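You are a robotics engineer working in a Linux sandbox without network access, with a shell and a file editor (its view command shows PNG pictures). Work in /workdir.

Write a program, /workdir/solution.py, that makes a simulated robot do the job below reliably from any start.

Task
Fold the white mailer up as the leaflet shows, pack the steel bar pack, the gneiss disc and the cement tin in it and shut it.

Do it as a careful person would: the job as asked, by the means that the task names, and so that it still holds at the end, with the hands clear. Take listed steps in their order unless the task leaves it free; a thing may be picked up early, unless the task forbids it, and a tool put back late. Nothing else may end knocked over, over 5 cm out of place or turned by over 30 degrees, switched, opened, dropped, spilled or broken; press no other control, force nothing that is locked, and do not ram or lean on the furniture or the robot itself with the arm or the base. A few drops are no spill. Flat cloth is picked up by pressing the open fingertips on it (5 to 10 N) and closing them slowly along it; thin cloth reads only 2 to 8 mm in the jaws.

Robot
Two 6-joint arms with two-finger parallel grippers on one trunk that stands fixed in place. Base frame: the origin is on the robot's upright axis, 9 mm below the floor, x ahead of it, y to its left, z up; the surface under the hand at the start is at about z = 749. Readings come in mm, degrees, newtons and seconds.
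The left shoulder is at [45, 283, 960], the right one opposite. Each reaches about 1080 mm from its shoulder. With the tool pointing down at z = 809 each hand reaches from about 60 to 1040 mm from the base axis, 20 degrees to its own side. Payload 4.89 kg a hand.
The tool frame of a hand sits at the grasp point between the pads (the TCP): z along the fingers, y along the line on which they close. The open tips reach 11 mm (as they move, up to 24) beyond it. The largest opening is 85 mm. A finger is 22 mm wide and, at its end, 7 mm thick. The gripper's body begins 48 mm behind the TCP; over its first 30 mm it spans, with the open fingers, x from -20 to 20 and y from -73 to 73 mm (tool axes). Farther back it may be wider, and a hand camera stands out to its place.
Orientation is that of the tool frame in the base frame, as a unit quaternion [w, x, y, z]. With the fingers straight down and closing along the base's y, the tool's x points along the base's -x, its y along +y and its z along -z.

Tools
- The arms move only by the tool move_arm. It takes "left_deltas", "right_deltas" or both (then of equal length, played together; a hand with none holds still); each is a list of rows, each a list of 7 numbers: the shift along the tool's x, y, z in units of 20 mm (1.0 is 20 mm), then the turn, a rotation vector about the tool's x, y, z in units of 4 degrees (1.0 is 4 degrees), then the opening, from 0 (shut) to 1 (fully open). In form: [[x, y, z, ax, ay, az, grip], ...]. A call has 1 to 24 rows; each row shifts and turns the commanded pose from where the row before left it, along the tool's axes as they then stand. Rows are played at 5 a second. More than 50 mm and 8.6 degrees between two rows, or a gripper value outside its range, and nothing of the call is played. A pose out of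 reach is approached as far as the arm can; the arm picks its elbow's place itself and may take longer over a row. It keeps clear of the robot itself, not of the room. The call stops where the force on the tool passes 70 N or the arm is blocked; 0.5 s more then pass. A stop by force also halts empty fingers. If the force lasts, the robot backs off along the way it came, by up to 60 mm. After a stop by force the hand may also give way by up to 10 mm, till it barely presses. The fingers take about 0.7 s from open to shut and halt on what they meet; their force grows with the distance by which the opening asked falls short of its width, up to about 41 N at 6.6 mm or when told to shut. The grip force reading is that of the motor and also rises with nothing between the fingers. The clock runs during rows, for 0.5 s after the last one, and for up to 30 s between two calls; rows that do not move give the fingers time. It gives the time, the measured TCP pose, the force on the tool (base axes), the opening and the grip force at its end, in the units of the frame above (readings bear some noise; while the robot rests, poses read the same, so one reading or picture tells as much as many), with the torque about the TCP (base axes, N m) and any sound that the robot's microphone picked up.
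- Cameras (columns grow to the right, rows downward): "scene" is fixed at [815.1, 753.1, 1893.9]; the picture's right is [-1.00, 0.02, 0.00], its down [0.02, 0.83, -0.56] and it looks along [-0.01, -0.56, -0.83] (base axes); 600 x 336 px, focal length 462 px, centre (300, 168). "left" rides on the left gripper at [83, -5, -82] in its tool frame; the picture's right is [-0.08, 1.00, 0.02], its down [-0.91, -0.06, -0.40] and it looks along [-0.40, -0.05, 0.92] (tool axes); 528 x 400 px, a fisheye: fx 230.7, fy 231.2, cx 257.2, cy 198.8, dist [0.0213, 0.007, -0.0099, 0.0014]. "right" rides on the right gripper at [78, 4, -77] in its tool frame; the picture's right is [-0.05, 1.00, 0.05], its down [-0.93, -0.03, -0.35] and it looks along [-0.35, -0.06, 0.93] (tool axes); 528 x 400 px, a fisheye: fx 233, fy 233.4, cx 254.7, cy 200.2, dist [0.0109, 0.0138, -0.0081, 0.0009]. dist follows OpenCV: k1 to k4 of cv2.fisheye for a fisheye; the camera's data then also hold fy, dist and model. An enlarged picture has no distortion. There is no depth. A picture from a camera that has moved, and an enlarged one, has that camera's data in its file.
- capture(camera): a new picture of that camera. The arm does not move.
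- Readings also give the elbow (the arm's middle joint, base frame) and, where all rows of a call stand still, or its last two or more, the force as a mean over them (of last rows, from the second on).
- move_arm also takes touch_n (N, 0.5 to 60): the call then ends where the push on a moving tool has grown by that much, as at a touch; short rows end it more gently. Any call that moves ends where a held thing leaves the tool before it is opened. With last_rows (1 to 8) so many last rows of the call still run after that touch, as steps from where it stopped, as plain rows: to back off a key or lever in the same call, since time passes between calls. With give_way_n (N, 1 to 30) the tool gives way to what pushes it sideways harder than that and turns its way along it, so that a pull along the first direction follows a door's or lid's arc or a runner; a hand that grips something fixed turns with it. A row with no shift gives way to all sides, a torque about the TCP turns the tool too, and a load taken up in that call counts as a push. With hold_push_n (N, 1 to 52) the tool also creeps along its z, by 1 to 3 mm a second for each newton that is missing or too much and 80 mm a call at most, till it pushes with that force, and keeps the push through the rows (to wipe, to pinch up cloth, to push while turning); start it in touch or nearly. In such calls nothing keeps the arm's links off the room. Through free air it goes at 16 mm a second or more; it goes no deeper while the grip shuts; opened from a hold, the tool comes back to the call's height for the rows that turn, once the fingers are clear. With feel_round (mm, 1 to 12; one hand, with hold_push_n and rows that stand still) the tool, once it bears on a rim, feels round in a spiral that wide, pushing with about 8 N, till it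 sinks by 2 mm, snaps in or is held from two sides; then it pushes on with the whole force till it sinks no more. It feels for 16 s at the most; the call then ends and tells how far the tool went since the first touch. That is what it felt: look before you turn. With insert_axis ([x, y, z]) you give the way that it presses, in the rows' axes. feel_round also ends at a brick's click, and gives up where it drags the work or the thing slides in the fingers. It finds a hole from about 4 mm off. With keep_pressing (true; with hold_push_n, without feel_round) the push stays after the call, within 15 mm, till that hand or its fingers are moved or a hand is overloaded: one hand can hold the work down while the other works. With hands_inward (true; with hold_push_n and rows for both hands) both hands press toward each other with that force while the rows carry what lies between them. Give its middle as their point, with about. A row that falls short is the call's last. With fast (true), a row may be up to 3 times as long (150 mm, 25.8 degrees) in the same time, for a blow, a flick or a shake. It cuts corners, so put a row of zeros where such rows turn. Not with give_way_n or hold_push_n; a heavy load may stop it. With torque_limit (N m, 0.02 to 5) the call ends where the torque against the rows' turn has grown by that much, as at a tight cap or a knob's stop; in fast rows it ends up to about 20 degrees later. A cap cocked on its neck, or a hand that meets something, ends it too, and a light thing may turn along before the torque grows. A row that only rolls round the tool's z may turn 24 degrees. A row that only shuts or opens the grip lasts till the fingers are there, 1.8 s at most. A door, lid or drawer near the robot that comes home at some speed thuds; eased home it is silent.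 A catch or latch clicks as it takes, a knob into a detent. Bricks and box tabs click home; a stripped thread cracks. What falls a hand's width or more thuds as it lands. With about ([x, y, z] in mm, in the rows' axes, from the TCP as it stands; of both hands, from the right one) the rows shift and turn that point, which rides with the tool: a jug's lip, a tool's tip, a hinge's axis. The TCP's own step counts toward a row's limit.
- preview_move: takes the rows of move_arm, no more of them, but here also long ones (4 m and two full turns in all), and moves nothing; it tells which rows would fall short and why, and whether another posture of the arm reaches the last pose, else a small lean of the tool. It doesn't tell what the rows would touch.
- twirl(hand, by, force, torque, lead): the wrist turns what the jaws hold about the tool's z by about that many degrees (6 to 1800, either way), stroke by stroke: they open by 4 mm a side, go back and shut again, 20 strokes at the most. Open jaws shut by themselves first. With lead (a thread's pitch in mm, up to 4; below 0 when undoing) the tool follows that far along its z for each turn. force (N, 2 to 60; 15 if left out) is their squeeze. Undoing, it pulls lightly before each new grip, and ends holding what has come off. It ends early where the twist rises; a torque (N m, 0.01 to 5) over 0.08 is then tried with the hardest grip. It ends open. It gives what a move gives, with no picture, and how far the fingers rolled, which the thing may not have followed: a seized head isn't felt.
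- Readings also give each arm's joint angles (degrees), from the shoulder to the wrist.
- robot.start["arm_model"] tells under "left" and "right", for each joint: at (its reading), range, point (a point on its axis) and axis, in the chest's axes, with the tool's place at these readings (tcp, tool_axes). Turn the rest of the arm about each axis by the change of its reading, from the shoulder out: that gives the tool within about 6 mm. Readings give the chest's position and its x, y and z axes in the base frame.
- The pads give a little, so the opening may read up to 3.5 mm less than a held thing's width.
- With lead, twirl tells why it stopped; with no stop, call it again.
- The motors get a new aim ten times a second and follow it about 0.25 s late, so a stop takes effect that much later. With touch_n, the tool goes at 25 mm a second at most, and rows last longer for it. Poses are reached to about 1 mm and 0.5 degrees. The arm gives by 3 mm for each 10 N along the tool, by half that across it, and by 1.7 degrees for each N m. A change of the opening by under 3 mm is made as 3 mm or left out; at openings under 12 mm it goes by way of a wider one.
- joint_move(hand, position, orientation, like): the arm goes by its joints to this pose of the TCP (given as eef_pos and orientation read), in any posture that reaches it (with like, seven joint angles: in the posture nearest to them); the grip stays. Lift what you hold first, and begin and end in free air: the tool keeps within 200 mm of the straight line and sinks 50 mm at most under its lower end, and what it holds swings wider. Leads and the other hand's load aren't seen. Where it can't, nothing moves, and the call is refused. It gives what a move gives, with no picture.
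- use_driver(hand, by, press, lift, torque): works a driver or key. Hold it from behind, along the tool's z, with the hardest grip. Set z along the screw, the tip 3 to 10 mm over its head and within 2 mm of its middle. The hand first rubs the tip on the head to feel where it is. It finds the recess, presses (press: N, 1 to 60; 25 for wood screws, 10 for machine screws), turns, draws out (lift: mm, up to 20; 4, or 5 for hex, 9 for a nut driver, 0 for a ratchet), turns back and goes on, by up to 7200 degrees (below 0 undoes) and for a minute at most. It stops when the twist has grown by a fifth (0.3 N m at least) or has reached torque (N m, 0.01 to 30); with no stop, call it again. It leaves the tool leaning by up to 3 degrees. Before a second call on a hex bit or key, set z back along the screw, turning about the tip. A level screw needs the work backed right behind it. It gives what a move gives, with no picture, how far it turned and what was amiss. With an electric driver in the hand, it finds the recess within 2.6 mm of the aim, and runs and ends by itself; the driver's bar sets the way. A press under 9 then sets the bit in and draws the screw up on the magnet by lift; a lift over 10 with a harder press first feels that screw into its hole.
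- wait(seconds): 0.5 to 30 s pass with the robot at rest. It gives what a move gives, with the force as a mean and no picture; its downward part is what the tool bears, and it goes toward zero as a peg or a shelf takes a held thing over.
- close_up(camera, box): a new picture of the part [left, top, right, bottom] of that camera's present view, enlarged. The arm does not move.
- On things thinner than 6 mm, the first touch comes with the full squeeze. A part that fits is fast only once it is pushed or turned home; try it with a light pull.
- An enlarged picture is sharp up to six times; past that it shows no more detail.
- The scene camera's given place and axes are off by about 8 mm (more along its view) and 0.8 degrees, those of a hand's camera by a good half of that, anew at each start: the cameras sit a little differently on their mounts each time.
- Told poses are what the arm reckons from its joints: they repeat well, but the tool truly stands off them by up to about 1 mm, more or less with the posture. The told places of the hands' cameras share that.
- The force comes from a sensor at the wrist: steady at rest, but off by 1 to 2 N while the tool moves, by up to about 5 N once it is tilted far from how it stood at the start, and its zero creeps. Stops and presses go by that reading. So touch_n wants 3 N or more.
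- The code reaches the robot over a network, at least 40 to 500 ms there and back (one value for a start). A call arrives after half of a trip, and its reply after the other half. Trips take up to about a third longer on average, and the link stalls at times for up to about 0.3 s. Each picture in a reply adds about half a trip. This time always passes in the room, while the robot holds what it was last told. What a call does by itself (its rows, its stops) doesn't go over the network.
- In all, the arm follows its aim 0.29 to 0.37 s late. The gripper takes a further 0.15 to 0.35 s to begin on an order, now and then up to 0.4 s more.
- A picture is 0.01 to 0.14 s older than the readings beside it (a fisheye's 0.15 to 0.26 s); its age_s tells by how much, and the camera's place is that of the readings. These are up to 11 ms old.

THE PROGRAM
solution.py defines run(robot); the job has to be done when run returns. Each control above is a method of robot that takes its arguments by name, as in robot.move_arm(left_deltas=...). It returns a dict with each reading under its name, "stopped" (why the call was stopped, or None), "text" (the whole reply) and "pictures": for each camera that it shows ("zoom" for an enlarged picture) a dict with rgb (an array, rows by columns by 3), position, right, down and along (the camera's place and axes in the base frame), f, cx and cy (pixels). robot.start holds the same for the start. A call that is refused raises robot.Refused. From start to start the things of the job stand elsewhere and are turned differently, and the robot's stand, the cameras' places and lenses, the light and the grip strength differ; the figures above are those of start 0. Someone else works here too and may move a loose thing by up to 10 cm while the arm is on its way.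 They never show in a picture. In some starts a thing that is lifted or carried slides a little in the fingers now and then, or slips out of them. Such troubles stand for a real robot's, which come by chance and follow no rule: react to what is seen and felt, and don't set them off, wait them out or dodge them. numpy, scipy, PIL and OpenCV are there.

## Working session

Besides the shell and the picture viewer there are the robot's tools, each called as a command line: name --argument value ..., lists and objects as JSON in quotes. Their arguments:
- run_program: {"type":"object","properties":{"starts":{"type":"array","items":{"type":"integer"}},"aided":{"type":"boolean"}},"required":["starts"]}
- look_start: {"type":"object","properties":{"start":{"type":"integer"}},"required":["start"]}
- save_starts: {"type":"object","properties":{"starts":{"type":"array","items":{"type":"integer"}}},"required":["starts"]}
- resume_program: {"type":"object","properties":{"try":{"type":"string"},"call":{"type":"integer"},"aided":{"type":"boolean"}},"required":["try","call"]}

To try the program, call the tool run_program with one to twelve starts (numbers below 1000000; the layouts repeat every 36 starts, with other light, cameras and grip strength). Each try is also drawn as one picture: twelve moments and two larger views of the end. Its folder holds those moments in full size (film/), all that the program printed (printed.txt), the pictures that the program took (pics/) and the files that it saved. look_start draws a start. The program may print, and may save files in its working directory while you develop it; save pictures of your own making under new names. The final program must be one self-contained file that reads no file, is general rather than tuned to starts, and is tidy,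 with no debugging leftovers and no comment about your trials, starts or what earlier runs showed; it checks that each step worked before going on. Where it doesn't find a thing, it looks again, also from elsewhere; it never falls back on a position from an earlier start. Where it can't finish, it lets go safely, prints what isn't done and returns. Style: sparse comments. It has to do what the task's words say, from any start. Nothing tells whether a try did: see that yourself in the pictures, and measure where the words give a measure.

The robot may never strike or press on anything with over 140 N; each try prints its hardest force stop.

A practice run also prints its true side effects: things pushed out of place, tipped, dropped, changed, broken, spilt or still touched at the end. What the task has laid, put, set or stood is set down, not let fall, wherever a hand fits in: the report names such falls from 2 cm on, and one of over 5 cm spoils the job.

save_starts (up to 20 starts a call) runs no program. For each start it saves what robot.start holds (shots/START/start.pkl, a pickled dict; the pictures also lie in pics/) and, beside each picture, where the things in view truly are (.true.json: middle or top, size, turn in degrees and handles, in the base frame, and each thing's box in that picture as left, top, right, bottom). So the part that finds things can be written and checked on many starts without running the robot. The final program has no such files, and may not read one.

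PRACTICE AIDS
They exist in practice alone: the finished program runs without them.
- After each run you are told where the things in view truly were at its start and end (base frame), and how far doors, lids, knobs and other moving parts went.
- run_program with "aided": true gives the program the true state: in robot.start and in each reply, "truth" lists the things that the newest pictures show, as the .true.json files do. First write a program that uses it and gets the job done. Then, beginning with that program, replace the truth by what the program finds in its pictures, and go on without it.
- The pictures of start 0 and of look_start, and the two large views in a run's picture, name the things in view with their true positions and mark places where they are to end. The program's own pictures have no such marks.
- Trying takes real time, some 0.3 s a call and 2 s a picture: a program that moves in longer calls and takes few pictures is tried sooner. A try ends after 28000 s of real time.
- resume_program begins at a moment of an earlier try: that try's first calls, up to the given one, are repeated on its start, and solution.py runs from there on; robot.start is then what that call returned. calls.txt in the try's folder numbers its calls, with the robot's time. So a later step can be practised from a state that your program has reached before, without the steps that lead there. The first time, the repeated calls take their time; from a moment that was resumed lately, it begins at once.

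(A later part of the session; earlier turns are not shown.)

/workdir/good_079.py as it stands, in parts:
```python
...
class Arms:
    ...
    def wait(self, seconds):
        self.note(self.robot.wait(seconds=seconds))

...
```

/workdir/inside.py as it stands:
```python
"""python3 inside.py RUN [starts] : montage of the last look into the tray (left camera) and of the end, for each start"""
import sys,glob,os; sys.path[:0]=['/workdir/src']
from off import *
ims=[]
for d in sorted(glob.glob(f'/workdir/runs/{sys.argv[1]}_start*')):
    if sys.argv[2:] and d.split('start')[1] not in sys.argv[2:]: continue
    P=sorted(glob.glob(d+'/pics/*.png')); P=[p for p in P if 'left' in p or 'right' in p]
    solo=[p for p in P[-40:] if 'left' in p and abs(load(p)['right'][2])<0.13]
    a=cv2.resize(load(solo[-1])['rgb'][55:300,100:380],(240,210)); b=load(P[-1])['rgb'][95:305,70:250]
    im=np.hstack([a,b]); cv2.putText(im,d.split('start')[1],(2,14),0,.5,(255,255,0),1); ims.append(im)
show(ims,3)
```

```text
truly, at the start (base frame, mm): white mailer middle [708.0, 96.0, 736.0], turned -131.0 degrees; steel bar pack middle [418.0, -184.0, 742.0], turned 171.0 degrees; white mailer inside top [711.0, 93.0, 738.0], turned -131.0 degrees; gneiss disc middle [506.0, -109.0, 743.0], turned -150.0 degrees; cement tin middle [865.0, 309.0, 744.0], turned -147.0 degrees; white mailer left front ear middle [723.0, 252.0, 736.0], turned to -0.0 degrees (shut 90.0, open 0.0); white mailer front wall middle [638.0, 157.0, 736.0], turned to 0.0 degrees (shut 90.0, open 0.0); white mailer left outer wall middle [797.0, 198.0, 736.0], turned to 0.0 degrees (shut 90.0, open 0.0); white mailer left wall top middle [820.0, 224.0, 736.0], turned to 0.0 degrees (shut 90.0, open 0.0); white mailer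 left inner wall middle [842.0, 250.0, 736.0], turned to 0.0 degrees (shut 90.0, open 0.0); white mailer right lid wing middle [772.0, -113.0, 736.0], turned to 0.0 degrees (shut 90.0, open 0.0); white mailer right back ear middle [694.0, -61.0, 736.0], turned to 0.0 degrees (shut 90.0, open 0.0); white mailer right inner wall middle [574.0, -58.0, 736.0], turned to 0.0 degrees (shut 90.0, open 0.0); white mailer right wall top middle [597.0, -32.0, 736.0], turned to 0.0 degrees (shut 90.0, open 0.0); white mailer right outer wall middle [620.0, -6.0, 736.0], turned to 0.0 degrees (shut 90.0, open 0.0); white mailer right front ear middle [555.0, 60.0, 736.0], turned to -0.0 degrees (shut 90.0, open 0.0)
truly, at the end (base frame, mm): white mailer right wall top middle [640.0, 4.0, 799.0], turned to 92.7 degrees (shut 90.0, open 0.0); white mailer left wall top middle [752.0, 170.0, 799.0], turned to 87.5 degrees (shut 90.0, open 0.0); white mailer right outer wall middle [639.0, 1.0, 768.0], turned to 89.6 degrees (shut 90.0, open 0.0); white mailer left outer wall middle [754.0, 173.0, 768.0], turned to 89.6 degrees (shut 90.0, open 0.0); white mailer right lid wing middle [646.0, 12.0, 773.0], turned to 95.4 degrees (shut 90.0, open 0.0); white mailer right inner wall middle [643.0, 7.0, 768.0], turned to 86.6 degrees (shut 90.0, open 0.0); white mailer left inner wall middle [750.0, 167.0, 768.0], turned to 91.8 degrees (shut 90.0, open 0.0); white mailer left lid wing middle [747.0, 161.0, 773.0], turned to 95.2 degrees (shut 90.0, open 0.0); white mailer lid middle [697.0, 87.0, 797.0], turned to 91.0 degrees (shut 90.0, open 0.0); white mailer front wall middle [645.0, 121.0, 767.0], turned to 89.2 degrees (shut 90.0, open 0.0)
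truly, parts that move: white mailer left front ear turns from 90 (shut) to 0 (open) degrees: -0 at the start, -27.9 to 164.5 on the way, 89.5 at the end; white mailer front wall turns from 90 (shut) to 0 (open) degrees: 0 at the start, -4.1 to 146.6 on the way, 89.2 at the end; white mailer left outer wall turns from 90 (shut) to 0 (open) degrees: 0 at the start, 0 to 90.5 on the way, 89.6 at the end; white mailer left wall top turns from 90 (shut) to 0 (open) degrees: 0 at the start, 0 to 98.6 on the way, 87.5 at the end; white mailer left inner wall turns from 90 (shut) to 0 (open) degrees: 0 at the start, 0 to 108.6 on the way, 91.8 at the end; white mailer right lid wing turns from 90 (shut) to 0 (open) degrees: 0 at the start, 0 to 161.3 on the way, 95.4 at the end; white mailer right back ear turns from 90 (shut) to 0 (open) degrees: 0 at the start, -16.2 to 158 on the way, 89.6 at the end; white mailer right inner wall turns from 90 (shut) to 0 (open) degrees: 0 at the start, 0 to 111 on the way, 86.6 at the end
The mailer is folded, packed and shut.

start 328: the program ran to its end; ended at 709 s after 348 calls; force stops 0; side effects: none; picture: runs/080_start328/film.png
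truly, at the start (base frame, mm): white mailer middle [685.0, 149.0, 732.0], turned -104.0 degrees; steel bar pack middle [554.0, -122.0, 739.0], turned -49.0 degrees; white mailer inside top [689.0, 148.0, 733.0], turned -104.0 degrees; gneiss disc middle [402.0, -180.0, 740.0], turned -117.0 degrees; cement tin middle [974.0, 420.0, 740.0], turned 23.0 degrees; white mailer left inner wall middle [736.0, 346.0, 732.0], turned to 0.0 degrees (shut 90.0, open 0.0); white mailer left wall top middle [727.0, 313.0, 732.0], turned to 0.0 degrees (shut 90.0, open 0.0); white mailer left front ear middle [628.0, 295.0, 732.0], turned to -0.0 degrees (shut 90.0, open 0.0); white mailer left outer wall middle [719.0, 279.0, 732.0], turned to 0.0 degrees (shut 90.0, open 0.0); white mailer right inner wall middle [634.0, -49.0, 732.0], turned to 0.0 degrees (shut 90.0, open 0.0); white mailer right wall top middle [642.0, -16.0, 732.0], turned to 0.0 degrees (shut 90.0, open 0.0); white mailer left back ear middle [806.0, 249.0, 732.0], turned to 0.0 degrees (shut 90.0, open 0.0); white mailer right front ear middle [564.0, 48.0, 732.0], turned to -0.0 degrees (shut 90.0, open 0.0); white mailer right outer wall middle [651.0, 18.0, 732.0], turned to 0.0 degrees (shut 90.0, open 0.0); white mailer front wall middle [595.0, 172.0, 732.0], turned to 0.0 degrees (shut 90.0, open 0.0); white mailer right back ear middle [742.0, 2.0, 732.0], turned to 0.0 degrees (shut 90.0, open 0.0)
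truly, at the end (base frame, mm): white mailer left wall top middle [694.0, 242.0, 795.0], turned to 93.6 degrees (shut 90.0, open 0.0); white mailer right wall top middle [619.0, 56.0, 795.0], turned to 84.1 degrees (shut 90.0, open 0.0); white mailer left outer wall middle [696.0, 245.0, 764.0], turned to 89.6 degrees (shut 90.0, open 0.0); white mailer right outer wall middle [617.0, 53.0, 764.0], turned to 89.6 degrees (shut 90.0, open 0.0); white mailer right inner wall middle [620.0, 60.0, 765.0], turned to 95.2 degrees (shut 90.0, open 0.0); white mailer left lid wing middle [691.0, 232.0, 769.0], turned to 94.5 degrees (shut 90.0, open 0.0); white mailer left inner wall middle [693.0, 238.0, 764.0], turned to 85.7 degrees (shut 90.0, open 0.0); white mailer right lid wing middle [623.0, 65.0, 769.0], turned to 93.5 degrees (shut 90.0, open 0.0); white mailer lid middle [657.0, 149.0, 793.0], turned to 91.3 degrees (shut 90.0, open 0.0); white mailer front wall middle [599.0, 172.0, 763.0], turned to 89.3 degrees (shut 90.0, open 0.0); white mailer back wall middle [713.0, 126.0, 764.0], turned to 90.9 degrees (shut 90.0, open 0.0)
truly, parts that move: white mailer left inner wall turns from 90 (shut) to 0 (open) degrees: 0 at the start, 0 to 112.4 on the way, 85.7 at the end; white mailer left wall top turns from 90 (shut) to 0 (open) degrees: 0 at the start, 0 to 98.3 on the way, 93.6 at the end; white mailer left front ear turns from 90 (shut) to 0 (open) degrees: -0 at the start, -26.2 to 158.8 on the way, 89.5 at the end; white mailer left outer wall turns from 90 (shut) to 0 (open) degrees: 0 at the start, -0.1 to 90.4 on the way, 89.6 at the end; white mailer right inner wall turns from 90 (shut) to 0 (open) degrees: 0 at the start, 0 to 119.3 on the way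, 95.2 at the end; white mailer right wall top turns from 90 (shut) to 0 (open) degrees: 0 at the start, 0 to 98.7 on the way, 84.1 at the end; white mailer left back ear turns from 90 (shut) to 0 (open) degrees: 0 at the start, -14 to 160.8 on the way, 89.6 at the end; white mailer right front ear turns from 90 (shut) to 0 (open) degrees: -0 at the start, -26.2 to 161.2 on the way, 89.5 at the end
The mailer is folded, packed and shut.

start 329: the program ran to its end; ended at 942 s after 411 calls; force stops 0; side effects: none; picture: runs/080_start329/film.png
truly, at the start (base frame, mm): white mailer middle [702.0, 41.0, 733.0], turned 177.0 degrees; steel bar pack middle [640.0, -328.0, 741.0], turned 179.0 degrees; white mailer inside top [702.0, 37.0, 735.0], turned 177.0 degrees; gneiss disc middle [461.0, -104.0, 740.0], turned 91.0 degrees; cement tin middle [906.0, 480.0, 741.0], turned 123.0 degrees; white mailer right lid wing middle [578.0, -138.0, 733.0], turned to 0.0 degrees (shut 90.0, open 0.0); white mailer right front ear middle [579.0, 139.0, 733.0], turned to -0.0 degrees (shut 90.0, open 0.0); white mailer right back ear middle [571.0, -44.0, 733.0], turned to 0.0 degrees (shut 90.0, open 0.0); white mailer tuck flap middle [690.0, -231.0, 733.0], turned to -0.0 degrees (shut 90.0, open 0.0); white mailer lid middle [694.0, -143.0, 733.0], turned to -0.0 degrees (shut 90.0, open 0.0); white mailer front wall middle [707.0, 134.0, 733.0], turned to 0.0 degrees (shut 90.0, open 0.0); white mailer back wall middle [698.0, -52.0, 733.0], turned to -0.0 degrees (shut 90.0, open 0.0); white mailer right wall top middle [533.0, 49.0, 733.0], turned to 0.0 degrees (shut 90.0, open 0.0); white mailer right outer wall middle [568.0, 48.0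, 733.0], turned to 0.0 degrees (shut 90.0, open 0.0); white mailer right inner wall middle [498.0, 51.0, 733.0], turned to 0.0 degrees (shut 90.0, open 0.0); white mailer left front ear middle [834.0, 127.0, 733.0], turned to -0.0 degrees (shut 90.0, open 0.0)
truly, at the end (base frame, mm): white mailer right wall top middle [573.0, -39.0, 796.0], turned to 91.8 degrees (shut 90.0, open 0.0); white mailer left wall top middle [668.0, 137.0, 796.0], turned to 93.6 degrees (shut 90.0, open 0.0); white mailer right outer wall middle [571.0, -42.0, 765.0], turned to 89.6 degrees (shut 90.0, open 0.0); white mailer left outer wall middle [670.0, 140.0, 765.0], turned to 89.6 degrees (shut 90.0, open 0.0); white mailer right lid wing middle [578.0, -30.0, 770.0], turned to 94.4 degrees (shut 90.0, open 0.0); white mailer right inner wall middle [575.0, -36.0, 765.0], turned to 87.5 degrees (shut 90.0, open 0.0); white mailer left lid wing middle [663.0, 128.0, 770.0], turned to 95.5 degrees (shut 90.0, open 0.0); white mailer left inner wall middle [666.0, 134.0, 765.0], turned to 85.7 degrees (shut 90.0, open 0.0); white mailer lid middle [621.0, 49.0, 794.0], turned to 91.0 degrees (shut 90.0, open 0.0); white mailer front wall middle [566.0, 79.0, 764.0], turned to 89.2 degrees (shut 90.0, open 0.0)
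truly, parts that move: white mailer right lid wing turns from 90 (shut) to 0 (open) degrees: 0 at the start, 0 to 159.8 on the way, 94.4 at the end; white mailer right front ear turns from 90 (shut) to 0 (open) degrees: -0 at the start, -30.7 to 157.9 on the way, 89.5 at the end; white mailer right back ear turns from 90 (shut) to 0 (open) degrees: 0 at the start, -15 to 159.1 on the way, 89.6 at the end; white mailer tuck flap turns from 90 (shut) to 0 (open) degrees: -0 at the start, -0.2 to 112.3 on the way, 88.6 at the end; white mailer lid turns from 90 (shut) to 0 (open) degrees: -0 at the start, -5 to 91 on the way, 91 at the end; white mailer front wall turns from 90 (shut) to 0 (open) degrees: 0 at the start, -4.3 to 147.7 on the way, 89.2 at the end; white mailer back wall turns from 90 (shut) to 0 (open) degrees: -0 at the start, -0.8 to 142 on the way, 91.2 at the end; white mailer right wall top turns from 90 (shut) to 0 (open) degrees: 0 at the start, 0 to 99.1 on the way, 91.8 at the end
The mailer is folded, packed and shut.

start 330: the program ran to its end; ended at 875 s after 375 calls; force stops 0; side effects: none; picture: runs/080_start330/film.png
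truly, at the start (base frame, mm): white mailer middle [677.0, 33.0, 746.0], turned -148.0 degrees; steel bar pack middle [1001.0, 302.0, 753.0], turned -118.0 degrees; white mailer inside top [680.0, 30.0, 748.0], turned -148.0 degrees; gneiss disc middle [416.0, -178.0, 754.0], turned -69.0 degrees; cement tin middle [589.0, -313.0, 753.0], turned 170.0 degrees; white mailer front wall middle [628.0, 112.0, 746.0], turned to 0.0 degrees (shut 90.0, open 0.0); white mailer left front ear middle [737.0, 179.0, 746.0], turned to -0.0 degrees (shut 90.0, open 0.0); white mailer right front ear middle [521.0, 43.0, 746.0], turned to -0.0 degrees (shut 90.0, open 0.0); white mailer right lid wing middle [678.0, -185.0, 746.0], turned to 0.0 degrees (shut 90.0, open 0.0); white mailer right back ear middle [618.0, -112.0, 746.0], turned to 0.0 degrees (shut 90.0, open 0.0); white mailer right inner wall middle [504.0, -75.0, 746.0], turned to 0.0 degrees (shut 90.0, open 0.0); white mailer right wall top middle [533.0, -57.0, 746.0], turned to 0.0 degrees (shut 90.0, open 0.0); white mailer right outer wall middle [563.0, -39.0, 746.0], turned to 0.0 degrees (shut 90.0, open 0.0); white mailer left outer wall middle [792.0, 105.0, 746.0], turned to 0.0 degrees (shut 90.0, open 0.0); white mailer left wall top middle [821.0, 124.0, 746.0], turned to 0.0 degrees (shut 90.0, open 0.0); white mailer lid middle [775.0, -123.0, 746.0], turned to -0.0 degrees (shut 90.0, open 0.0)
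truly, at the end (base frame, mm): white mailer right wall top middle [605.0, -42.0, 809.0], turned to 92.8 degrees (shut 90.0, open 0.0); white mailer left wall top middle [710.0, 129.0, 810.0], turned to 83.2 degrees (shut 90.0, open 0.0); white mailer right outer wall middle [603.0, -45.0, 778.0], turned to 89.6 degrees (shut 90.0, open 0.0); white mailer left outer wall middle [712.0, 132.0, 778.0], turned to 89.6 degrees (shut 90.0, open 0.0); white mailer right lid wing middle [611.0, -34.0, 784.0], turned to 94.5 degrees (shut 90.0, open 0.0); white mailer right inner wall middle [607.0, -39.0, 778.0], turned to 86.6 degrees (shut 90.0, open 0.0); white mailer left inner wall middle [708.0, 126.0, 779.0], turned to 96.1 degrees (shut 90.0, open 0.0); white mailer left lid wing middle [705.0, 120.0, 784.0], turned to 95.0 degrees (shut 90.0, open 0.0); white mailer lid middle [658.0, 43.0, 807.0], turned to 91.1 degrees (shut 90.0, open 0.0); white mailer front wall middle [605.0, 76.0, 777.0], turned to 89.2 degrees (shut 90.0, open 0.0)
truly, parts that move: white mailer front wall turns from 90 (shut) to 0 (open) degrees: 0 at the start, -4.3 to 146.9 on the way, 89.2 at the end; white mailer left front ear turns from 90 (shut) to 0 (open) degrees: -0 at the start, -27.9 to 160.2 on the way, 89.5 at the end; white mailer right front ear turns from 90 (shut) to 0 (open) degrees: -0 at the start, -27.9 to 161.9 on the way, 89.5 at the end; white mailer right lid wing turns from 90 (shut) to 0 (open) degrees: 0 at the start, 0 to 160.5 on the way, 94.5 at the end; white mailer right back ear turns from 90 (shut) to 0 (open) degrees: 0 at the start, -14.7 to 154.8 on the way, 89.6 at the end; white mailer right inner wall turns from 90 (shut) to 0 (open) degrees: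 0 at the start, 0 to 120.9 on the way, 86.6 at the end; white mailer right wall top turns from 90 (shut) to 0 (open) degrees: 0 at the start, 0 to 99 on the way, 92.8 at the end; white mailer right outer wall turns from 90 (shut) to 0 (open) degrees: 0 at the start, 0 to 90.4 on the way, 89.6 at the end
The mailer is folded, packed and shut.

start 331: the program ran to its end; ended at 757 s after 374 calls; force stops 0; side effects: none; picture: runs/080_start331/film.png
truly, at the start (base frame, mm): white mailer middle [571.0, 498.0, 749.0], turned -85.0 degrees; steel bar pack middle [608.0, 793.0, 756.0], turned 55.0 degrees; white mailer inside top [575.0, 498.0, 751.0], turned -85.0 degrees; gneiss disc middle [552.0, 134.0, 756.0], turned -168.0 degrees; cement tin middle [445.0, 215.0, 757.0], turned -179.0 degrees; white mailer front wall middle [479.0, 490.0, 749.0], turned to 0.0 degrees (shut 90.0, open 0.0); white mailer left front ear middle [470.0, 617.0, 749.0], turned to -0.0 degrees (shut 90.0, open 0.0); white mailer right front ear middle [490.0, 363.0, 749.0], turned to -0.0 degrees (shut 90.0, open 0.0); white mailer left outer wall middle [560.0, 632.0, 749.0], turned to 0.0 degrees (shut 90.0, open 0.0); white mailer left wall top middle [558.0, 667.0, 749.0], turned to 0.0 degrees (shut 90.0, open 0.0); white mailer right inner wall middle [587.0, 294.0, 749.0], turned to 0.0 degrees (shut 90.0, open 0.0); white mailer left inner wall middle [555.0, 701.0, 749.0], turned to 0.0 degrees (shut 90.0, open 0.0); white mailer right outer wall middle [582.0, 363.0, 749.0], turned to 0.0 degrees (shut 90.0, open 0.0); white mailer back wall middle [664.0, 505.0, 749.0], turned to -0.0 degrees (shut 90.0, open 0.0); white mailer right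 wall top middle [584.0, 328.0, 749.0], turned to 0.0 degrees (shut 90.0, open 0.0); white mailer left back ear middle [653.0, 632.0, 749.0], turned to 0.0 degrees (shut 90.0, open 0.0)
truly, at the end (base frame, mm): white mailer right wall top middle [454.0, 33.0, 812.0], turned to 90.3 degrees (shut 90.0, open 0.0); white mailer left wall top middle [470.0, 232.0, 812.0], turned to 89.3 degrees (shut 90.0, open 0.0); white mailer right outer wall middle [453.0, 29.0, 781.0], turned to 89.6 degrees (shut 90.0, open 0.0); white mailer left outer wall middle [470.0, 236.0, 781.0], turned to 89.6 degrees (shut 90.0, open 0.0); white mailer right inner wall middle [454.0, 36.0, 781.0], turned to 89.0 degrees (shut 90.0, open 0.0); white mailer right lid wing middle [455.0, 43.0, 786.0], turned to 95.0 degrees (shut 90.0, open 0.0); white mailer left inner wall middle [469.0, 229.0, 781.0], turned to 90.1 degrees (shut 90.0, open 0.0); white mailer left lid wing middle [469.0, 222.0, 786.0], turned to 95.5 degrees (shut 90.0, open 0.0); white mailer lid middle [462.0, 133.0, 810.0], turned to 91.1 degrees (shut 90.0, open 0.0); white mailer front wall middle [400.0, 137.0, 780.0], turned to 89.2 degrees (shut 90.0, open 0.0); white mailer back wall middle [522.0, 128.0, 781.0], turned to 91.1 degrees (shut 90.0, open 0.0)
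truly, parts that move: white mailer front wall turns from 90 (shut) to 0 (open) degrees: 0 at the start, -4.4 to 146.3 on the way, 89.2 at the end; white mailer left front ear turns from 90 (shut) to 0 (open) degrees: -0 at the start, -27.6 to 160 on the way, 89.5 at the end; white mailer right front ear turns from 90 (shut) to 0 (open) degrees: -0 at the start, -27.6 to 158 on the way, 89.5 at the end; white mailer left outer wall turns from 90 (shut) to 0 (open) degrees: 0 at the start, 0 to 90.5 on the way, 89.6 at the end; white mailer left wall top turns from 90 (shut) to 0 (open) degrees: 0 at the start, 0 to 98.9 on the way, 89.3 at the end; white mailer right inner wall turns from 90 (shut) to 0 (open) degrees: 0 at the start, 0 to 118.8 on the way, 89 at the end; white mailer left inner wall turns from 90 (shut) to 0 (open) degrees: 0 at the start, 0 to 118.2 on the way, 90.1 at the end; white mailer right outer wall turns from 90 (shut) to 0 (open) degrees: 0 at the start, 0 to 90.5 on the way, 89.6 at the end
The mailer is folded, packed and shut.

start 332: the program ran to its end; ended at 742 s after 381 calls; force stops 0; side effects: none; picture: runs/080_start332/film.png
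truly, at the start (base frame, mm): white mailer middle [685.0, 41.0, 732.0], turned -115.0 degrees; steel bar pack middle [481.0, -291.0, 740.0], turned -178.0 degrees; white mailer inside top [689.0, 39.0, 734.0], turned -115.0 degrees; gneiss disc middle [1019.0, 319.0, 739.0], turned 45.0 degrees; cement tin middle [472.0, -162.0, 740.0], turned -52.0 degrees; white mailer right inner wall middle [599.0, -144.0, 732.0], turned to 0.0 degrees (shut 90.0, open 0.0); white mailer left front ear middle [655.0, 195.0, 732.0], turned to -0.0 degrees (shut 90.0, open 0.0); white mailer front wall middle [601.0, 80.0, 732.0], turned to 0.0 degrees (shut 90.0, open 0.0); white mailer right wall top middle [614.0, -113.0, 732.0], turned to 0.0 degrees (shut 90.0, open 0.0); white mailer right back ear middle [715.0, -113.0, 732.0], turned to 0.0 degrees (shut 90.0, open 0.0); white mailer right outer wall middle [628.0, -82.0, 732.0], turned to 0.0 degrees (shut 90.0, open 0.0); white mailer left outer wall middle [742.0, 163.0, 732.0], turned to 0.0 degrees (shut 90.0, open 0.0); white mailer left wall top middle [756.0, 195.0, 732.0], turned to 0.0 degrees (shut 90.0, open 0.0); white mailer right front ear middle [548.0, -36.0, 732.0], turned to -0.0 degrees (shut 90.0, open 0.0); white mailer right lid wing middle [805.0, -142.0, 732.0], turned to 0.0 degrees (shut 90.0, open 0.0); white mailer left inner wall middle [771.0, 226.0, 732.0], turned to 0.0 degrees (shut 90.0, open 0.0)
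truly, at the end (base frame, mm): white mailer left wall top middle [743.0, 165.0, 796.0], turned to 89.6 degrees (shut 90.0, open 0.0); white mailer right wall top middle [633.0, -3.0, 796.0], turned to 85.0 degrees (shut 90.0, open 0.0); white mailer left outer wall middle [744.0, 168.0, 764.0], turned to 89.6 degrees (shut 90.0, open 0.0); white mailer right outer wall middle [631.0, -5.0, 764.0], turned to 89.6 degrees (shut 90.0, open 0.0); white mailer right inner wall middle [635.0, 1.0, 765.0], turned to 94.4 degrees (shut 90.0, open 0.0); white mailer left inner wall middle [741.0, 162.0, 765.0], turned to 89.7 degrees (shut 90.0, open 0.0); white mailer left lid wing middle [737.0, 156.0, 770.0], turned to 95.0 degrees (shut 90.0, open 0.0); white mailer right lid wing middle [639.0, 6.0, 770.0], turned to 94.5 degrees (shut 90.0, open 0.0); white mailer lid middle [688.0, 81.0, 793.0], turned to 91.0 degrees (shut 90.0, open 0.0); white mailer front wall middle [636.0, 115.0, 764.0], turned to 89.2 degrees (shut 90.0, open 0.0)
truly, parts that move: white mailer right inner wall turns from 90 (shut) to 0 (open) degrees: 0 at the start, 0 to 121.2 on the way, 94.4 at the end; white mailer left front ear turns from 90 (shut) to 0 (open) degrees: -0 at the start, -29.3 to 163.1 on the way, 89.5 at the end; white mailer front wall turns from 90 (shut) to 0 (open) degrees: 0 at the start, -4.4 to 147.4 on the way, 89.2 at the end; white mailer right wall top turns from 90 (shut) to 0 (open) degrees: 0 at the start, 0 to 99 on the way, 85 at the end; white mailer right back ear turns from 90 (shut) to 0 (open) degrees: 0 at the start, -13.9 to 157.5 on the way, 89.6 at the end; white mailer right outer wall turns from 90 (shut) to 0 (open) degrees: 0 at the start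, 0 to 90.4 on the way, 89.6 at the end; white mailer left outer wall turns from 90 (shut) to 0 (open) degrees: 0 at the start, 0 to 90.4 on the way, 89.6 at the end; white mailer left wall top turns from 90 (shut) to 0 (open) degrees: 0 at the start, 0 to 98.9 on the way, 89.6 at the end
The mailer is folded, packed and shut.

start 333: the program ran to its end; ended at 797 s after 362 calls; force stops 0; side effects: none; picture: runs/080_start333/film.png
truly, at the start (base frame, mm): white mailer middle [748.0, 200.0, 748.0], turned -103.0 degrees; steel bar pack middle [537.0, -21.0, 755.0], turned 35.0 degrees; white mailer inside top [752.0, 199.0, 749.0], turned -103.0 degrees; gneiss disc middle [944.0, 479.0, 755.0], turned -128.0 degrees; cement tin middle [445.0, -59.0, 756.0], turned 116.0 degrees; white mailer left front ear middle [688.0, 346.0, 748.0], turned to -0.0 degrees (shut 90.0, open 0.0); white mailer left inner wall middle [795.0, 399.0, 748.0], turned to 0.0 degrees (shut 90.0, open 0.0); white mailer left wall top middle [787.0, 365.0, 748.0], turned to 0.0 degrees (shut 90.0, open 0.0); white mailer left outer wall middle [779.0, 331.0, 748.0], turned to 0.0 degrees (shut 90.0, open 0.0); white mailer right inner wall middle [700.0, 2.0, 748.0], turned to 0.0 degrees (shut 90.0, open 0.0); white mailer front wall middle [658.0, 222.0, 748.0], turned to 0.0 degrees (shut 90.0, open 0.0); white mailer right front ear middle [629.0, 98.0, 748.0], turned to -0.0 degrees (shut 90.0, open 0.0); white mailer right wall top middle [708.0, 35.0, 748.0], turned to 0.0 degrees (shut 90.0, open 0.0); white mailer left back ear middle [867.0, 303.0, 748.0], turned to 0.0 degrees (shut 90.0, open 0.0); white mailer right outer wall middle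 [716.0, 69.0, 748.0], turned to 0.0 degrees (shut 90.0, open 0.0); white mailer right back ear middle [807.0, 55.0, 748.0], turned to 0.0 degrees (shut 90.0, open 0.0)
truly, at the end (base frame, mm): white mailer left wall top middle [678.0, 257.0, 811.0], turned to 90.1 degrees (shut 90.0, open 0.0); white mailer right wall top middle [602.0, 71.0, 811.0], turned to 89.9 degrees (shut 90.0, open 0.0); white mailer left outer wall middle [679.0, 260.0, 780.0], turned to 89.6 degrees (shut 90.0, open 0.0); white mailer right outer wall middle [601.0, 68.0, 780.0], turned to 89.6 degrees (shut 90.0, open 0.0); white mailer left inner wall middle [677.0, 253.0, 780.0], turned to 89.3 degrees (shut 90.0, open 0.0); white mailer left lid wing middle [674.0, 247.0, 785.0], turned to 95.0 degrees (shut 90.0, open 0.0); white mailer right lid wing middle [606.0, 81.0, 785.0], turned to 94.0 degrees (shut 90.0, open 0.0); white mailer right inner wall middle [603.0, 75.0, 780.0], turned to 89.4 degrees (shut 90.0, open 0.0); white mailer lid middle [640.0, 164.0, 808.0], turned to 91.0 degrees (shut 90.0, open 0.0); white mailer front wall middle [583.0, 188.0, 779.0], turned to 89.2 degrees (shut 90.0, open 0.0)
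truly, parts that move: white mailer left front ear turns from 90 (shut) to 0 (open) degrees: -0 at the start, -27.1 to 160.2 on the way, 89.5 at the end; white mailer left inner wall turns from 90 (shut) to 0 (open) degrees: 0 at the start, 0 to 120.3 on the way, 89.3 at the end; white mailer left wall top turns from 90 (shut) to 0 (open) degrees: 0 at the start, 0 to 98.6 on the way, 90.1 at the end; white mailer left outer wall turns from 90 (shut) to 0 (open) degrees: 0 at the start, 0 to 90.5 on the way, 89.6 at the end; white mailer right inner wall turns from 90 (shut) to 0 (open) degrees: 0 at the start, 0 to 119.3 on the way, 89.4 at the end; white mailer front wall turns from 90 (shut) to 0 (open) degrees: 0 at the start, -4.4 to 146.1 on the way, 89.2 at the end; white mailer right front ear turns from 90 (shut) to 0 (open) degrees: -0 at the start, -27.1 to 159.9 on the way, 89.5 at the end; white mailer right wall top turns from 90 (shut) to 0 (open) degrees: 0 at the start, 0 to 99.3 on the way, 89.9 at the end
The mailer is folded, packed and shut.

start 334: the program ran to its end; ended at 885 s after 409 calls; force stops 0; side effects: none; picture: runs/080_start334/film.png
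truly, at the start (base frame, mm): white mailer middle [690.0, 232.0, 732.0], turned -124.0 degrees; steel bar pack middle [900.0, 571.0, 739.0], turned 2.0 degrees; white mailer inside top [693.0, 230.0, 733.0], turned -124.0 degrees; gneiss disc middle [496.0, 38.0, 740.0], turned -83.0 degrees; cement tin middle [450.0, -85.0, 740.0], turned -152.0 degrees; white mailer right inner wall middle [574.0, 63.0, 732.0], turned to 0.0 degrees (shut 90.0, open 0.0); white mailer right wall top middle [594.0, 92.0, 732.0], turned to 0.0 degrees (shut 90.0, open 0.0); white mailer right outer wall middle [613.0, 120.0, 732.0], turned to 0.0 degrees (shut 90.0, open 0.0); white mailer right back ear middle [693.0, 75.0, 732.0], turned to 0.0 degrees (shut 90.0, open 0.0); white mailer left front ear middle [686.0, 389.0, 732.0], turned to -0.0 degrees (shut 90.0, open 0.0); white mailer right front ear middle [542.0, 179.0, 732.0], turned to -0.0 degrees (shut 90.0, open 0.0); white mailer front wall middle [613.0, 284.0, 732.0], turned to 0.0 degrees (shut 90.0, open 0.0); white mailer right lid wing middle [777.0, 32.0, 732.0], turned to 0.0 degrees (shut 90.0, open 0.0); white mailer left outer wall middle [766.0, 343.0, 732.0], turned to 0.0 degrees (shut 90.0, open 0.0); white mailer left wall top middle [786.0, 372.0, 732.0], turned to 0.0 degrees (shut 90.0, open 0.0); white mailer back wall middle [767.0, 179.0, 732.0], turned to -0.0 degrees (shut 90.0, open 0.0)
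truly, at the end (base frame, mm): white mailer right wall top middle [578.0, 89.0, 795.0], turned to 87.6 degrees (shut 90.0, open 0.0); white mailer left wall top middle [656.0, 274.0, 795.0], turned to 85.9 degrees (shut 90.0, open 0.0); white mailer right outer wall middle [577.0, 86.0, 763.0], turned to 89.6 degrees (shut 90.0, open 0.0); white mailer left outer wall middle [657.0, 277.0, 763.0], turned to 89.6 degrees (shut 90.0, open 0.0); white mailer right inner wall middle [580.0, 92.0, 764.0], turned to 91.8 degrees (shut 90.0, open 0.0); white mailer right lid wing middle [583.0, 98.0, 769.0], turned to 95.5 degrees (shut 90.0, open 0.0); white mailer left inner wall middle [654.0, 270.0, 764.0], turned to 93.5 degrees (shut 90.0, open 0.0); white mailer left lid wing middle [652.0, 264.0, 769.0], turned to 94.6 degrees (shut 90.0, open 0.0); white mailer lid middle [617.0, 181.0, 792.0], turned to 91.0 degrees (shut 90.0, open 0.0); white mailer front wall middle [560.0, 205.0, 763.0], turned to 89.2 degrees (shut 90.0, open 0.0)
truly, parts that move: white mailer right inner wall turns from 90 (shut) to 0 (open) degrees: 0 at the start, 0 to 120.6 on the way, 91.8 at the end; white mailer right wall top turns from 90 (shut) to 0 (open) degrees: 0 at the start, 0 to 99.2 on the way, 87.6 at the end; white mailer right outer wall turns from 90 (shut) to 0 (open) degrees: 0 at the start, 0 to 90.4 on the way, 89.6 at the end; white mailer right back ear turns from 90 (shut) to 0 (open) degrees: 0 at the start, -16 to 157.4 on the way, 89.6 at the end; white mailer left front ear turns from 90 (shut) to 0 (open) degrees: -0 at the start, -31.1 to 160.9 on the way, 89.5 at the end; white mailer right front ear turns from 90 (shut) to 0 (open) degrees: -0 at the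 start, -31.1 to 159.7 on the way, 89.5 at the end; white mailer front wall turns from 90 (shut) to 0 (open) degrees: 0 at the start, -4.1 to 147.8 on the way, 89.2 at the end; white mailer right lid wing turns from 90 (shut) to 0 (open) degrees: 0 at the start, 0 to 162.5 on the way, 95.5 at the end
The mailer is folded, packed and shut.

start 335: the program ran to its end; ended at 866 s after 372 calls; force stops 0; side effects: none; picture: runs/080_start335/film.png
truly, at the start (base frame, mm): white mailer middle [793.0, 221.0, 746.0], turned 171.0 degrees; steel bar pack middle [504.0, -94.0, 753.0], turned 12.0 degrees; white mailer inside top [792.0, 217.0, 747.0], turned 171.0 degrees; gneiss disc middle [566.0, -13.0, 754.0], turned 160.0 degrees; cement tin middle [892.0, 462.0, 754.0], turned 148.0 degrees; white mailer right inner wall middle [591.0, 253.0, 746.0], turned to -0.0 degrees (shut 90.0, open 0.0); white mailer right wall top middle [625.0, 248.0, 746.0], turned to -0.0 degrees (shut 90.0, open 0.0); white mailer right lid wing middle [650.0, 56.0, 746.0], turned to 0.0 degrees (shut 90.0, open 0.0); white mailer right front ear middle [682.0, 331.0, 746.0], turned to -0.0 degrees (shut 90.0, open 0.0); white mailer tuck flap middle [750.0, -48.0, 746.0], turned to -0.0 degrees (shut 90.0, open 0.0); white mailer right outer wall middle [660.0, 242.0, 746.0], turned to -0.0 degrees (shut 90.0, open 0.0); white mailer lid middle [764.0, 39.0, 746.0], turned to -0.0 degrees (shut 90.0, open 0.0); white mailer right back ear middle [653.0, 150.0, 746.0], turned to 0.0 degrees (shut 90.0, open 0.0); white mailer front wall middle [808.0, 312.0, 746.0], turned to 0.0 degrees (shut 90.0, open 0.0); white mailer back wall middle [778.0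, 129.0, 746.0], turned to -0.0 degrees (shut 90.0, open 0.0); white mailer left lid wing middle [878.0, 20.0, 746.0], turned to 0.0 degrees (shut 90.0, open 0.0)
truly, at the end (base frame, mm): white mailer right wall top middle [625.0, 55.0, 809.0], turned to 89.7 degrees (shut 90.0, open 0.0); white mailer left wall top middle [725.0, 229.0, 809.0], turned to 87.4 degrees (shut 90.0, open 0.0); white mailer right outer wall middle [623.0, 52.0, 778.0], turned to 89.6 degrees (shut 90.0, open 0.0); white mailer left outer wall middle [726.0, 232.0, 778.0], turned to 89.6 degrees (shut 90.0, open 0.0); white mailer right inner wall middle [627.0, 58.0, 778.0], turned to 89.6 degrees (shut 90.0, open 0.0); white mailer right lid wing middle [630.0, 64.0, 783.0], turned to 94.7 degrees (shut 90.0, open 0.0); white mailer left inner wall middle [723.0, 226.0, 778.0], turned to 92.0 degrees (shut 90.0, open 0.0); white mailer left lid wing middle [720.0, 220.0, 783.0], turned to 94.2 degrees (shut 90.0, open 0.0); white mailer lid middle [675.0, 142.0, 807.0], turned to 91.2 degrees (shut 90.0, open 0.0); white mailer front wall middle [621.0, 173.0, 777.0], turned to 89.3 degrees (shut 90.0, open 0.0); white mailer back wall middle [728.0, 112.0, 778.0], turned to 91.0 degrees (shut 90.0, open 0.0)
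truly, parts that move: white mailer right inner wall turns from 90 (shut) to 0 (open) degrees: -0 at the start, -0 to 119.5 on the way, 89.6 at the end; white mailer right wall top turns from 90 (shut) to 0 (open) degrees: -0 at the start, -0 to 98.6 on the way, 89.7 at the end; white mailer right lid wing turns from 90 (shut) to 0 (open) degrees: 0 at the start, 0 to 160.7 on the way, 94.7 at the end; white mailer right front ear turns from 90 (shut) to 0 (open) degrees: -0 at the start, -27.9 to 161.2 on the way, 89.5 at the end; white mailer tuck flap turns from 90 (shut) to 0 (open) degrees: -0 at the start, -0 to 110.3 on the way, 88.3 at the end; white mailer right outer wall turns from 90 (shut) to 0 (open) degrees: -0 at the start, -0 to 90.4 on the way, 89.6 at the end; white mailer lid turns from 90 (shut) to 0 (open) degrees: -0 at the start, -3.5 to 91.2 on the way, 91.2 at the end; white mailer right back ear turns from 90 (shut) to 0 (open) degrees: 0 at the start, -12.9 to 152.6 on the way, 89.6 at the end
The mailer is folded, packed and shut.
```

```bash
cd /workdir && cmp solution.py good_079.py && echo same; ls runs/080_start325 | head; python3 inside.py 080
```

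```text
same
calls.txt
film
film.png
pics
printed.txt
solution.py
```

View /workdir/pics/m.png

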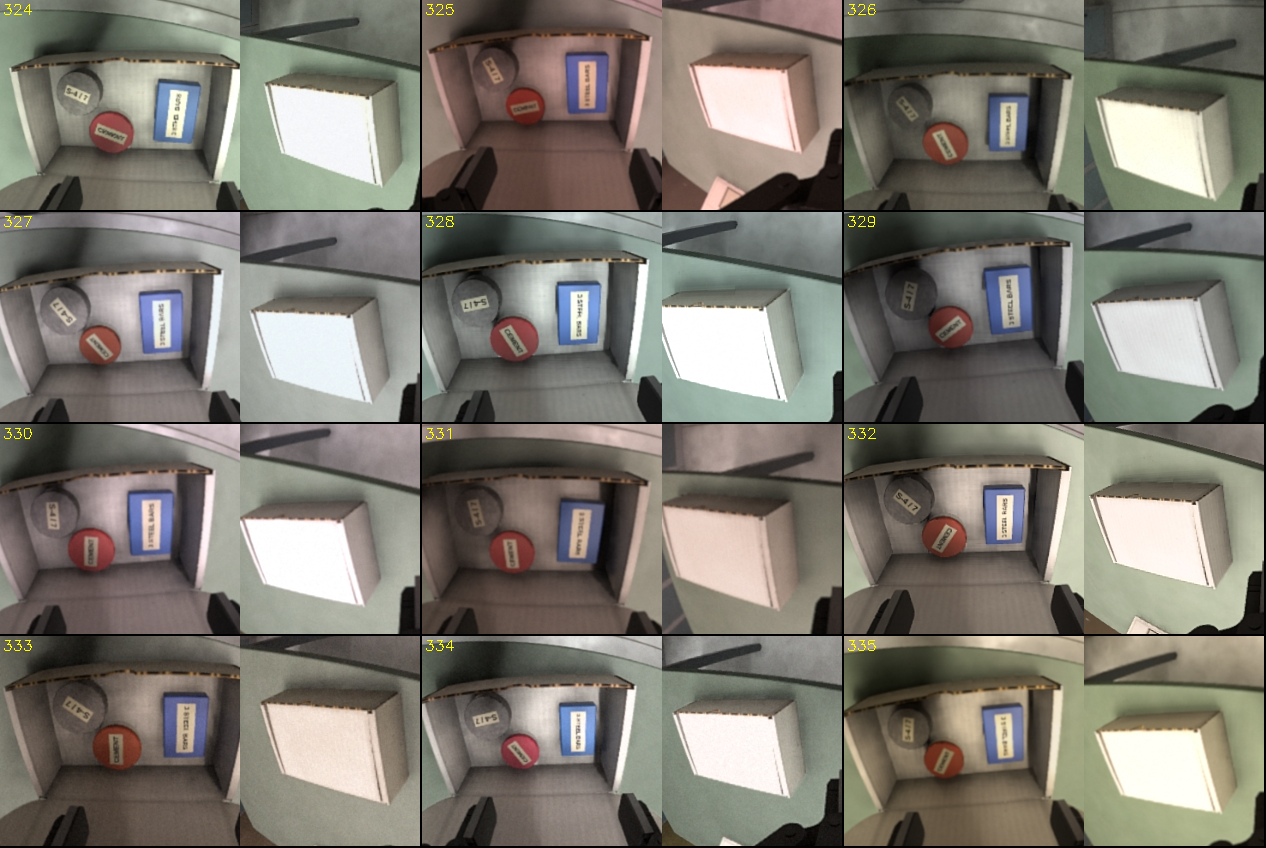

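```bash
cd /workdir; awk '{printf "%s:%s%.1f ", $1, substr($4,1,1), $2-p; p=$2} NR==130{exit}' runs/080_start325/calls.txt; echo; cat > solution.py <<'EOF'
def run(robot):
    for r in (robot.start, robot.wait(seconds=0.5)):
        print(r.get("stopped"), [l[:200] for l in r["text"].splitlines() if not l.startswith(("left_", "right_", "chest"))])
EOF
grep -n "def slide" -A32 src/40_job.py; grep -n "def feel_table" -A22 src/40_job.py
```

```text
1:w1.1 2:c0.3 3:c0.4 4:m4.7 5:w1.3 6:c0.2 7:c0.4 8:m4.7 9:w1.3 10:c0.2 11:c0.4 12:m3.4 13:w1.2 14:c0.3 15:c0.3 16:m7.0 17:m5.7 18:m1.5 19:m2.9 20:m5.4 21:w1.3 22:c0.2 23:m2.4 24:m2.0 25:m2.2 26:m1.2 27:m2.0 28:m1.5 29:m1.9 30:m1.5 31:m1.4 32:m4.2 33:w1.3 34:c0.3 35:m2.6 36:m1.9 37:m2.1 38:m1.2 39:m1.4 40:m1.4 41:m2.3 42:m1.5 43:m1.4 44:m4.2 45:w1.2 46:c0.3 47:c0.3 48:m3.2 49:m2.0 50:m2.8 51:m1.3 52:m1.6 53:w1.3 54:c0.2 55:c0.3 56:m1.2 57:w1.2 58:c0.3 59:c0.5 60:m3.2 61:m2.0 62:m2.4 63:m1.3 64:m1.6 65:w1.2 66:c0.3 67:c0.3 68:m4.8 69:w1.2 70:c0.2 71:c0.4 72:m4.3 73:w1.3 74:c0.2 75:c0.4 76:m4.0 77:m5.6 78:m1.9 79:m1.4 80:m3.0 81:m1.8 82:m5.5 83:w7.7 84:m5.9 85:m1.0 86:m1.2 87:m3.3 88:w1.3 89:c0.2 90:c0.3 91:m7.3 92:m1.9 93:m5.2 94:m2.8 95:m2.0 96:m1.0 97:m2.0 98:m4.8 99:w1.3 100:c0.2 101:c0.4 102:m7.3 103:m1.8 104:m5.3 105:m2.6 106:w6.7 107:m4.5 108:m1.2 109:m1.2 110:m2.9 111:w1.3 112:c0.2 113:c0.4 114:m7.5 115:m1.8 116:m3.5 117:m3.0 118:w3.7 119:m1.9 120:m4.3 121:m4.2 122:w3.8 123:m3.4 124:m1.0 125:m1.3 126:m2.9 127:w1.2 128:c0.3 129:c0.3 130:m7.7 
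198:    def slide(self, holds, route):
199-        """Sets the shut fingers down in these holds and takes the blank along the route. Tells whether it followed."""
200-        arms, level = self.arms, dict.fromkeys(holds, 0)
201-
202-        def seats(blanks, gap, height):
203-            return {s: [frame((height + level[s]) * Z) @ seat(s, T, holds[s], gap) for T in blanks] for s in holds}
204-        above = seats(route[:1], 7, 8)
205-        arms.move({s: [path[0] @ frame(-110 * Z)] for s, path in above.items()}, opening=0)
206-        if self.find_box(self.look()) > 3:
207-            return None
208-        arms.move(above)
209-        arms.move(seats(route[:1], 7, -2), speed=15, rest=2)
210-        level = {s: arms.pose(s)[2, 3] - above[s][0][2, 3] + 8 for s in holds}
211-        self.trace("down")
212-        stuck = False
213-        if max(level.values()) < 2.2:
214-            level = {s: level[s] + np.clip((arms.force(s)[2] - 7) / 4, 0, 1.5) for s in holds}
215-            s = min(holds)
216-            paths, stuck = seats(route, *((7, -4) if holds[s][0] == "top" else (1, -2.5))), True
217-            with contextlib.suppress(Failed):
218-                stuck = arms.move(paths, speed=25, touch_n=42)
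219-            self.box = route[np.argmin([np.linalg.norm((pose - arms.pose(s))[:3, 3]) for pose in paths[s]])]
220-            self.trace("slid")
221-            arms.move({s: [arms.shifted(s, 7 * Z)] for s in holds}, speed=25)
222-        arms.move({s: [arms.aim[s] @ frame(-130 * Z)] for s in holds})
223-        allowed = max(apart(route[0], self.box) / 2, 10)
224-        return bool(self.find_box(self.look()) < allowed and not stuck)
225-
226-    def study_blank(self):
227-        """Looks at the blank and the table's edge from close by, and calibrates the cameras on it anew."""
228-        views = []
229-        for x, y, lean, cameras in ((150, 130, -16, {1: 35, -1: 185}), (170, 50, -6, {1: -90, -1: -90})):
230-            poses = {s: [self.at((s * x, y, 170), (s * 3, lean), cameras[s])] for s in HAND}
118:    def feel_table(self):
119-        cells = grid(self.table.frame, (-300, -59), (60, 400), 20).reshape(-1, 3)
120-        gaps = [np.linalg.norm(cells - thing.middle, axis=1) - 40 for thing in self.things.values()]
121-        room = np.minimum.reduce([off_blank(self.box, cells), *gaps])
122-        way = np.linalg.norm(self.table.local(cells) - (-200, 150, 0), axis=1)
123-        spot = cells[np.argmax(np.minimum(room, 90) - way / 10)]
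124-        self.go(1, first_in_reach(1, leanings(1, spot + 30 * Z)))
125-        self.go(1, self.arms.shifted(1, -55 * Z), speed=6, touch_n=5)
126-        height = self.arms.tip(1)[2]
127-        log("   felt %.1f" % (height - spot[2]))
128-        self.go(1, self.lookout(1))
129-        if abs(height - spot[2]) > 20:
130-            raise Failed("the table was not felt where it was seen")
131-        return height
132-
133-    # ------------------------------------------------------------ making room and placing the blank
134-
135-    def choose_places(self):
136-        """Picks near places for the two stages of the work where the arms have good room."""
137-        stations = np.arange(-800, -149, 5.0)
138-        room = blank_room(np.array([self.table.frame @ frame((u, -OVERHANG_Y, 0)) for u in stations]))
139-        way = abs(stations - self.table.local(apply(self.box, BLANK_MIDDLE))[0])
140-        self.station = stations[np.argmax(np.minimum(ndimage.minimum_filter1d(room, 9), 15) - way / 500)]
```

resume_program --try "080_start325" --call 90

```text
start 325: the program ran to its end; ended at 174 s after 1 calls; force stops 0; side effects: none; picture: runs/081_start325/film.png
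truly, at the start (base frame, mm): white mailer middle [706.0, 129.0, 745.0], turned -124.0 degrees; steel bar pack middle [457.0, -246.0, 752.0], turned -174.0 degrees; white mailer inside top [710.0, 127.0, 746.0], turned -124.0 degrees; gneiss disc middle [957.0, 282.0, 753.0], turned 22.0 degrees; cement tin middle [787.0, -160.0, 753.0], turned 102.0 degrees; white mailer left front ear middle [703.0, 286.0, 745.0], turned to -0.0 degrees (shut 90.0, open 0.0); white mailer front wall middle [630.0, 182.0, 745.0], turned to 0.0 degrees (shut 90.0, open 0.0); white mailer left outer wall middle [783.0, 241.0, 745.0], turned to 0.0 degrees (shut 90.0, open 0.0); white mailer left wall top middle [802.0, 270.0, 745.0], turned to 0.0 degrees (shut 90.0, open 0.0); white mailer left inner wall middle [822.0, 298.0, 745.0], turned to 0.0 degrees (shut 90.0, open 0.0); white mailer right front ear middle [559.0, 76.0, 745.0], turned to -0.0 degrees (shut 90.0, open 0.0); white mailer left back ear middle [854.0, 183.0, 745.0], turned to 0.0 degrees (shut 90.0, open 0.0); white mailer right lid wing middle [794.0, -71.0, 745.0], turned to 0.0 degrees (shut 90.0, open 0.0); white mailer back wall middle [783.0, 77.0, 745.0], turned to -0.0 degrees (shut 90.0, open 0.0); white mailer right inner wall middle [591.0, -39.0, 745.0], turned to 0.0 degrees (shut 90.0, open 0.0); white mailer right back ear middle [710.0, -28.0, 745.0], turned to 0.0 degrees (shut 90.0, open 0.0)
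truly, at the end (base frame, mm): white mailer middle [672.0, 131.0, 745.0], turned -133.0 degrees; steel bar pack middle [457.0, -246.0, 752.0], turned -174.0 degrees; white mailer inside top [675.0, 128.0, 746.0], turned -133.0 degrees; gneiss disc middle [926.0, 382.0, 753.0], turned 21.0 degrees; cement tin middle [769.0, -396.0, 753.0], turned 102.0 degrees; white mailer left lid wing middle [809.0, 160.0, 868.0], turned to 0.0 degrees (shut 90.0, open 0.0); white mailer right lid wing middle [651.0, -8.0, 868.0], turned to 0.0 degrees (shut 90.0, open 0.0); white mailer left inner wall middle [812.0, 279.0, 745.0], turned to -0.0 degrees (shut 90.0, open 0.0); white mailer right inner wall middle [532.0, -18.0, 745.0], turned to -0.0 degrees (shut 90.0, open 0.0); white mailer left wall top middle [788.0, 254.0, 745.0], turned to 0.0 degrees (shut 90.0, open 0.0); white mailer right wall top middle [555.0, 7.0, 745.0], turned to 0.1 degrees (shut 90.0, open 0.0); white mailer right front ear middle [518.0, 101.0, 746.0], turned to 0.0 degrees (shut 90.0, open 0.0); white mailer left front ear middle [693.0, 286.0, 746.0], turned to 0.0 degrees (shut 90.0, open 0.0); white mailer left outer wall middle [765.0, 229.0, 745.0], turned to 0.0 degrees (shut 90.0, open 0.0); white mailer right outer wall middle [579.0, 33.0, 745.0], turned to 0.0 degrees (shut 90.0, open 0.0); white mailer left back ear middle [809.0, 177.0, 774.0], turned to -4.7 degrees (shut 90.0, open 0.0)
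truly, parts that move: white mailer left front ear turns from 90 (shut) to 0 (open) degrees: -0 at the start, -0 to -0 on the way, 0 at the end; white mailer front wall turns from 90 (shut) to 0 (open) degrees: 0 at the start, -4.4 to 1.8 on the way, 1.3 at the end; white mailer left outer wall turns from 90 (shut) to 0 (open) degrees: 0 at the start, 0 to 0.4 on the way, 0 at the end; white mailer left wall top turns from 90 (shut) to 0 (open) degrees: 0 at the start, 0 to 0 on the way, 0 at the end; white mailer left inner wall turns from 90 (shut) to 0 (open) degrees: 0 at the start, 0 to 0 on the way, -0 at the end; white mailer right front ear turns from 90 (shut) to 0 (open) degrees: -0 at the start, -0 to -0 on the way, 0 at the end; white mailer left back ear turns from 90 (shut) to 0 (open) degrees: 0 at the start, -16.5 to 0 on the way, -4.7 at the end; white mailer right lid wing turns from 90 (shut) to 0 (open) degrees: 0 at the start, 0 to 0 on the way, 0 at the end
None ['taken']
None ['clock: 174.4']
```

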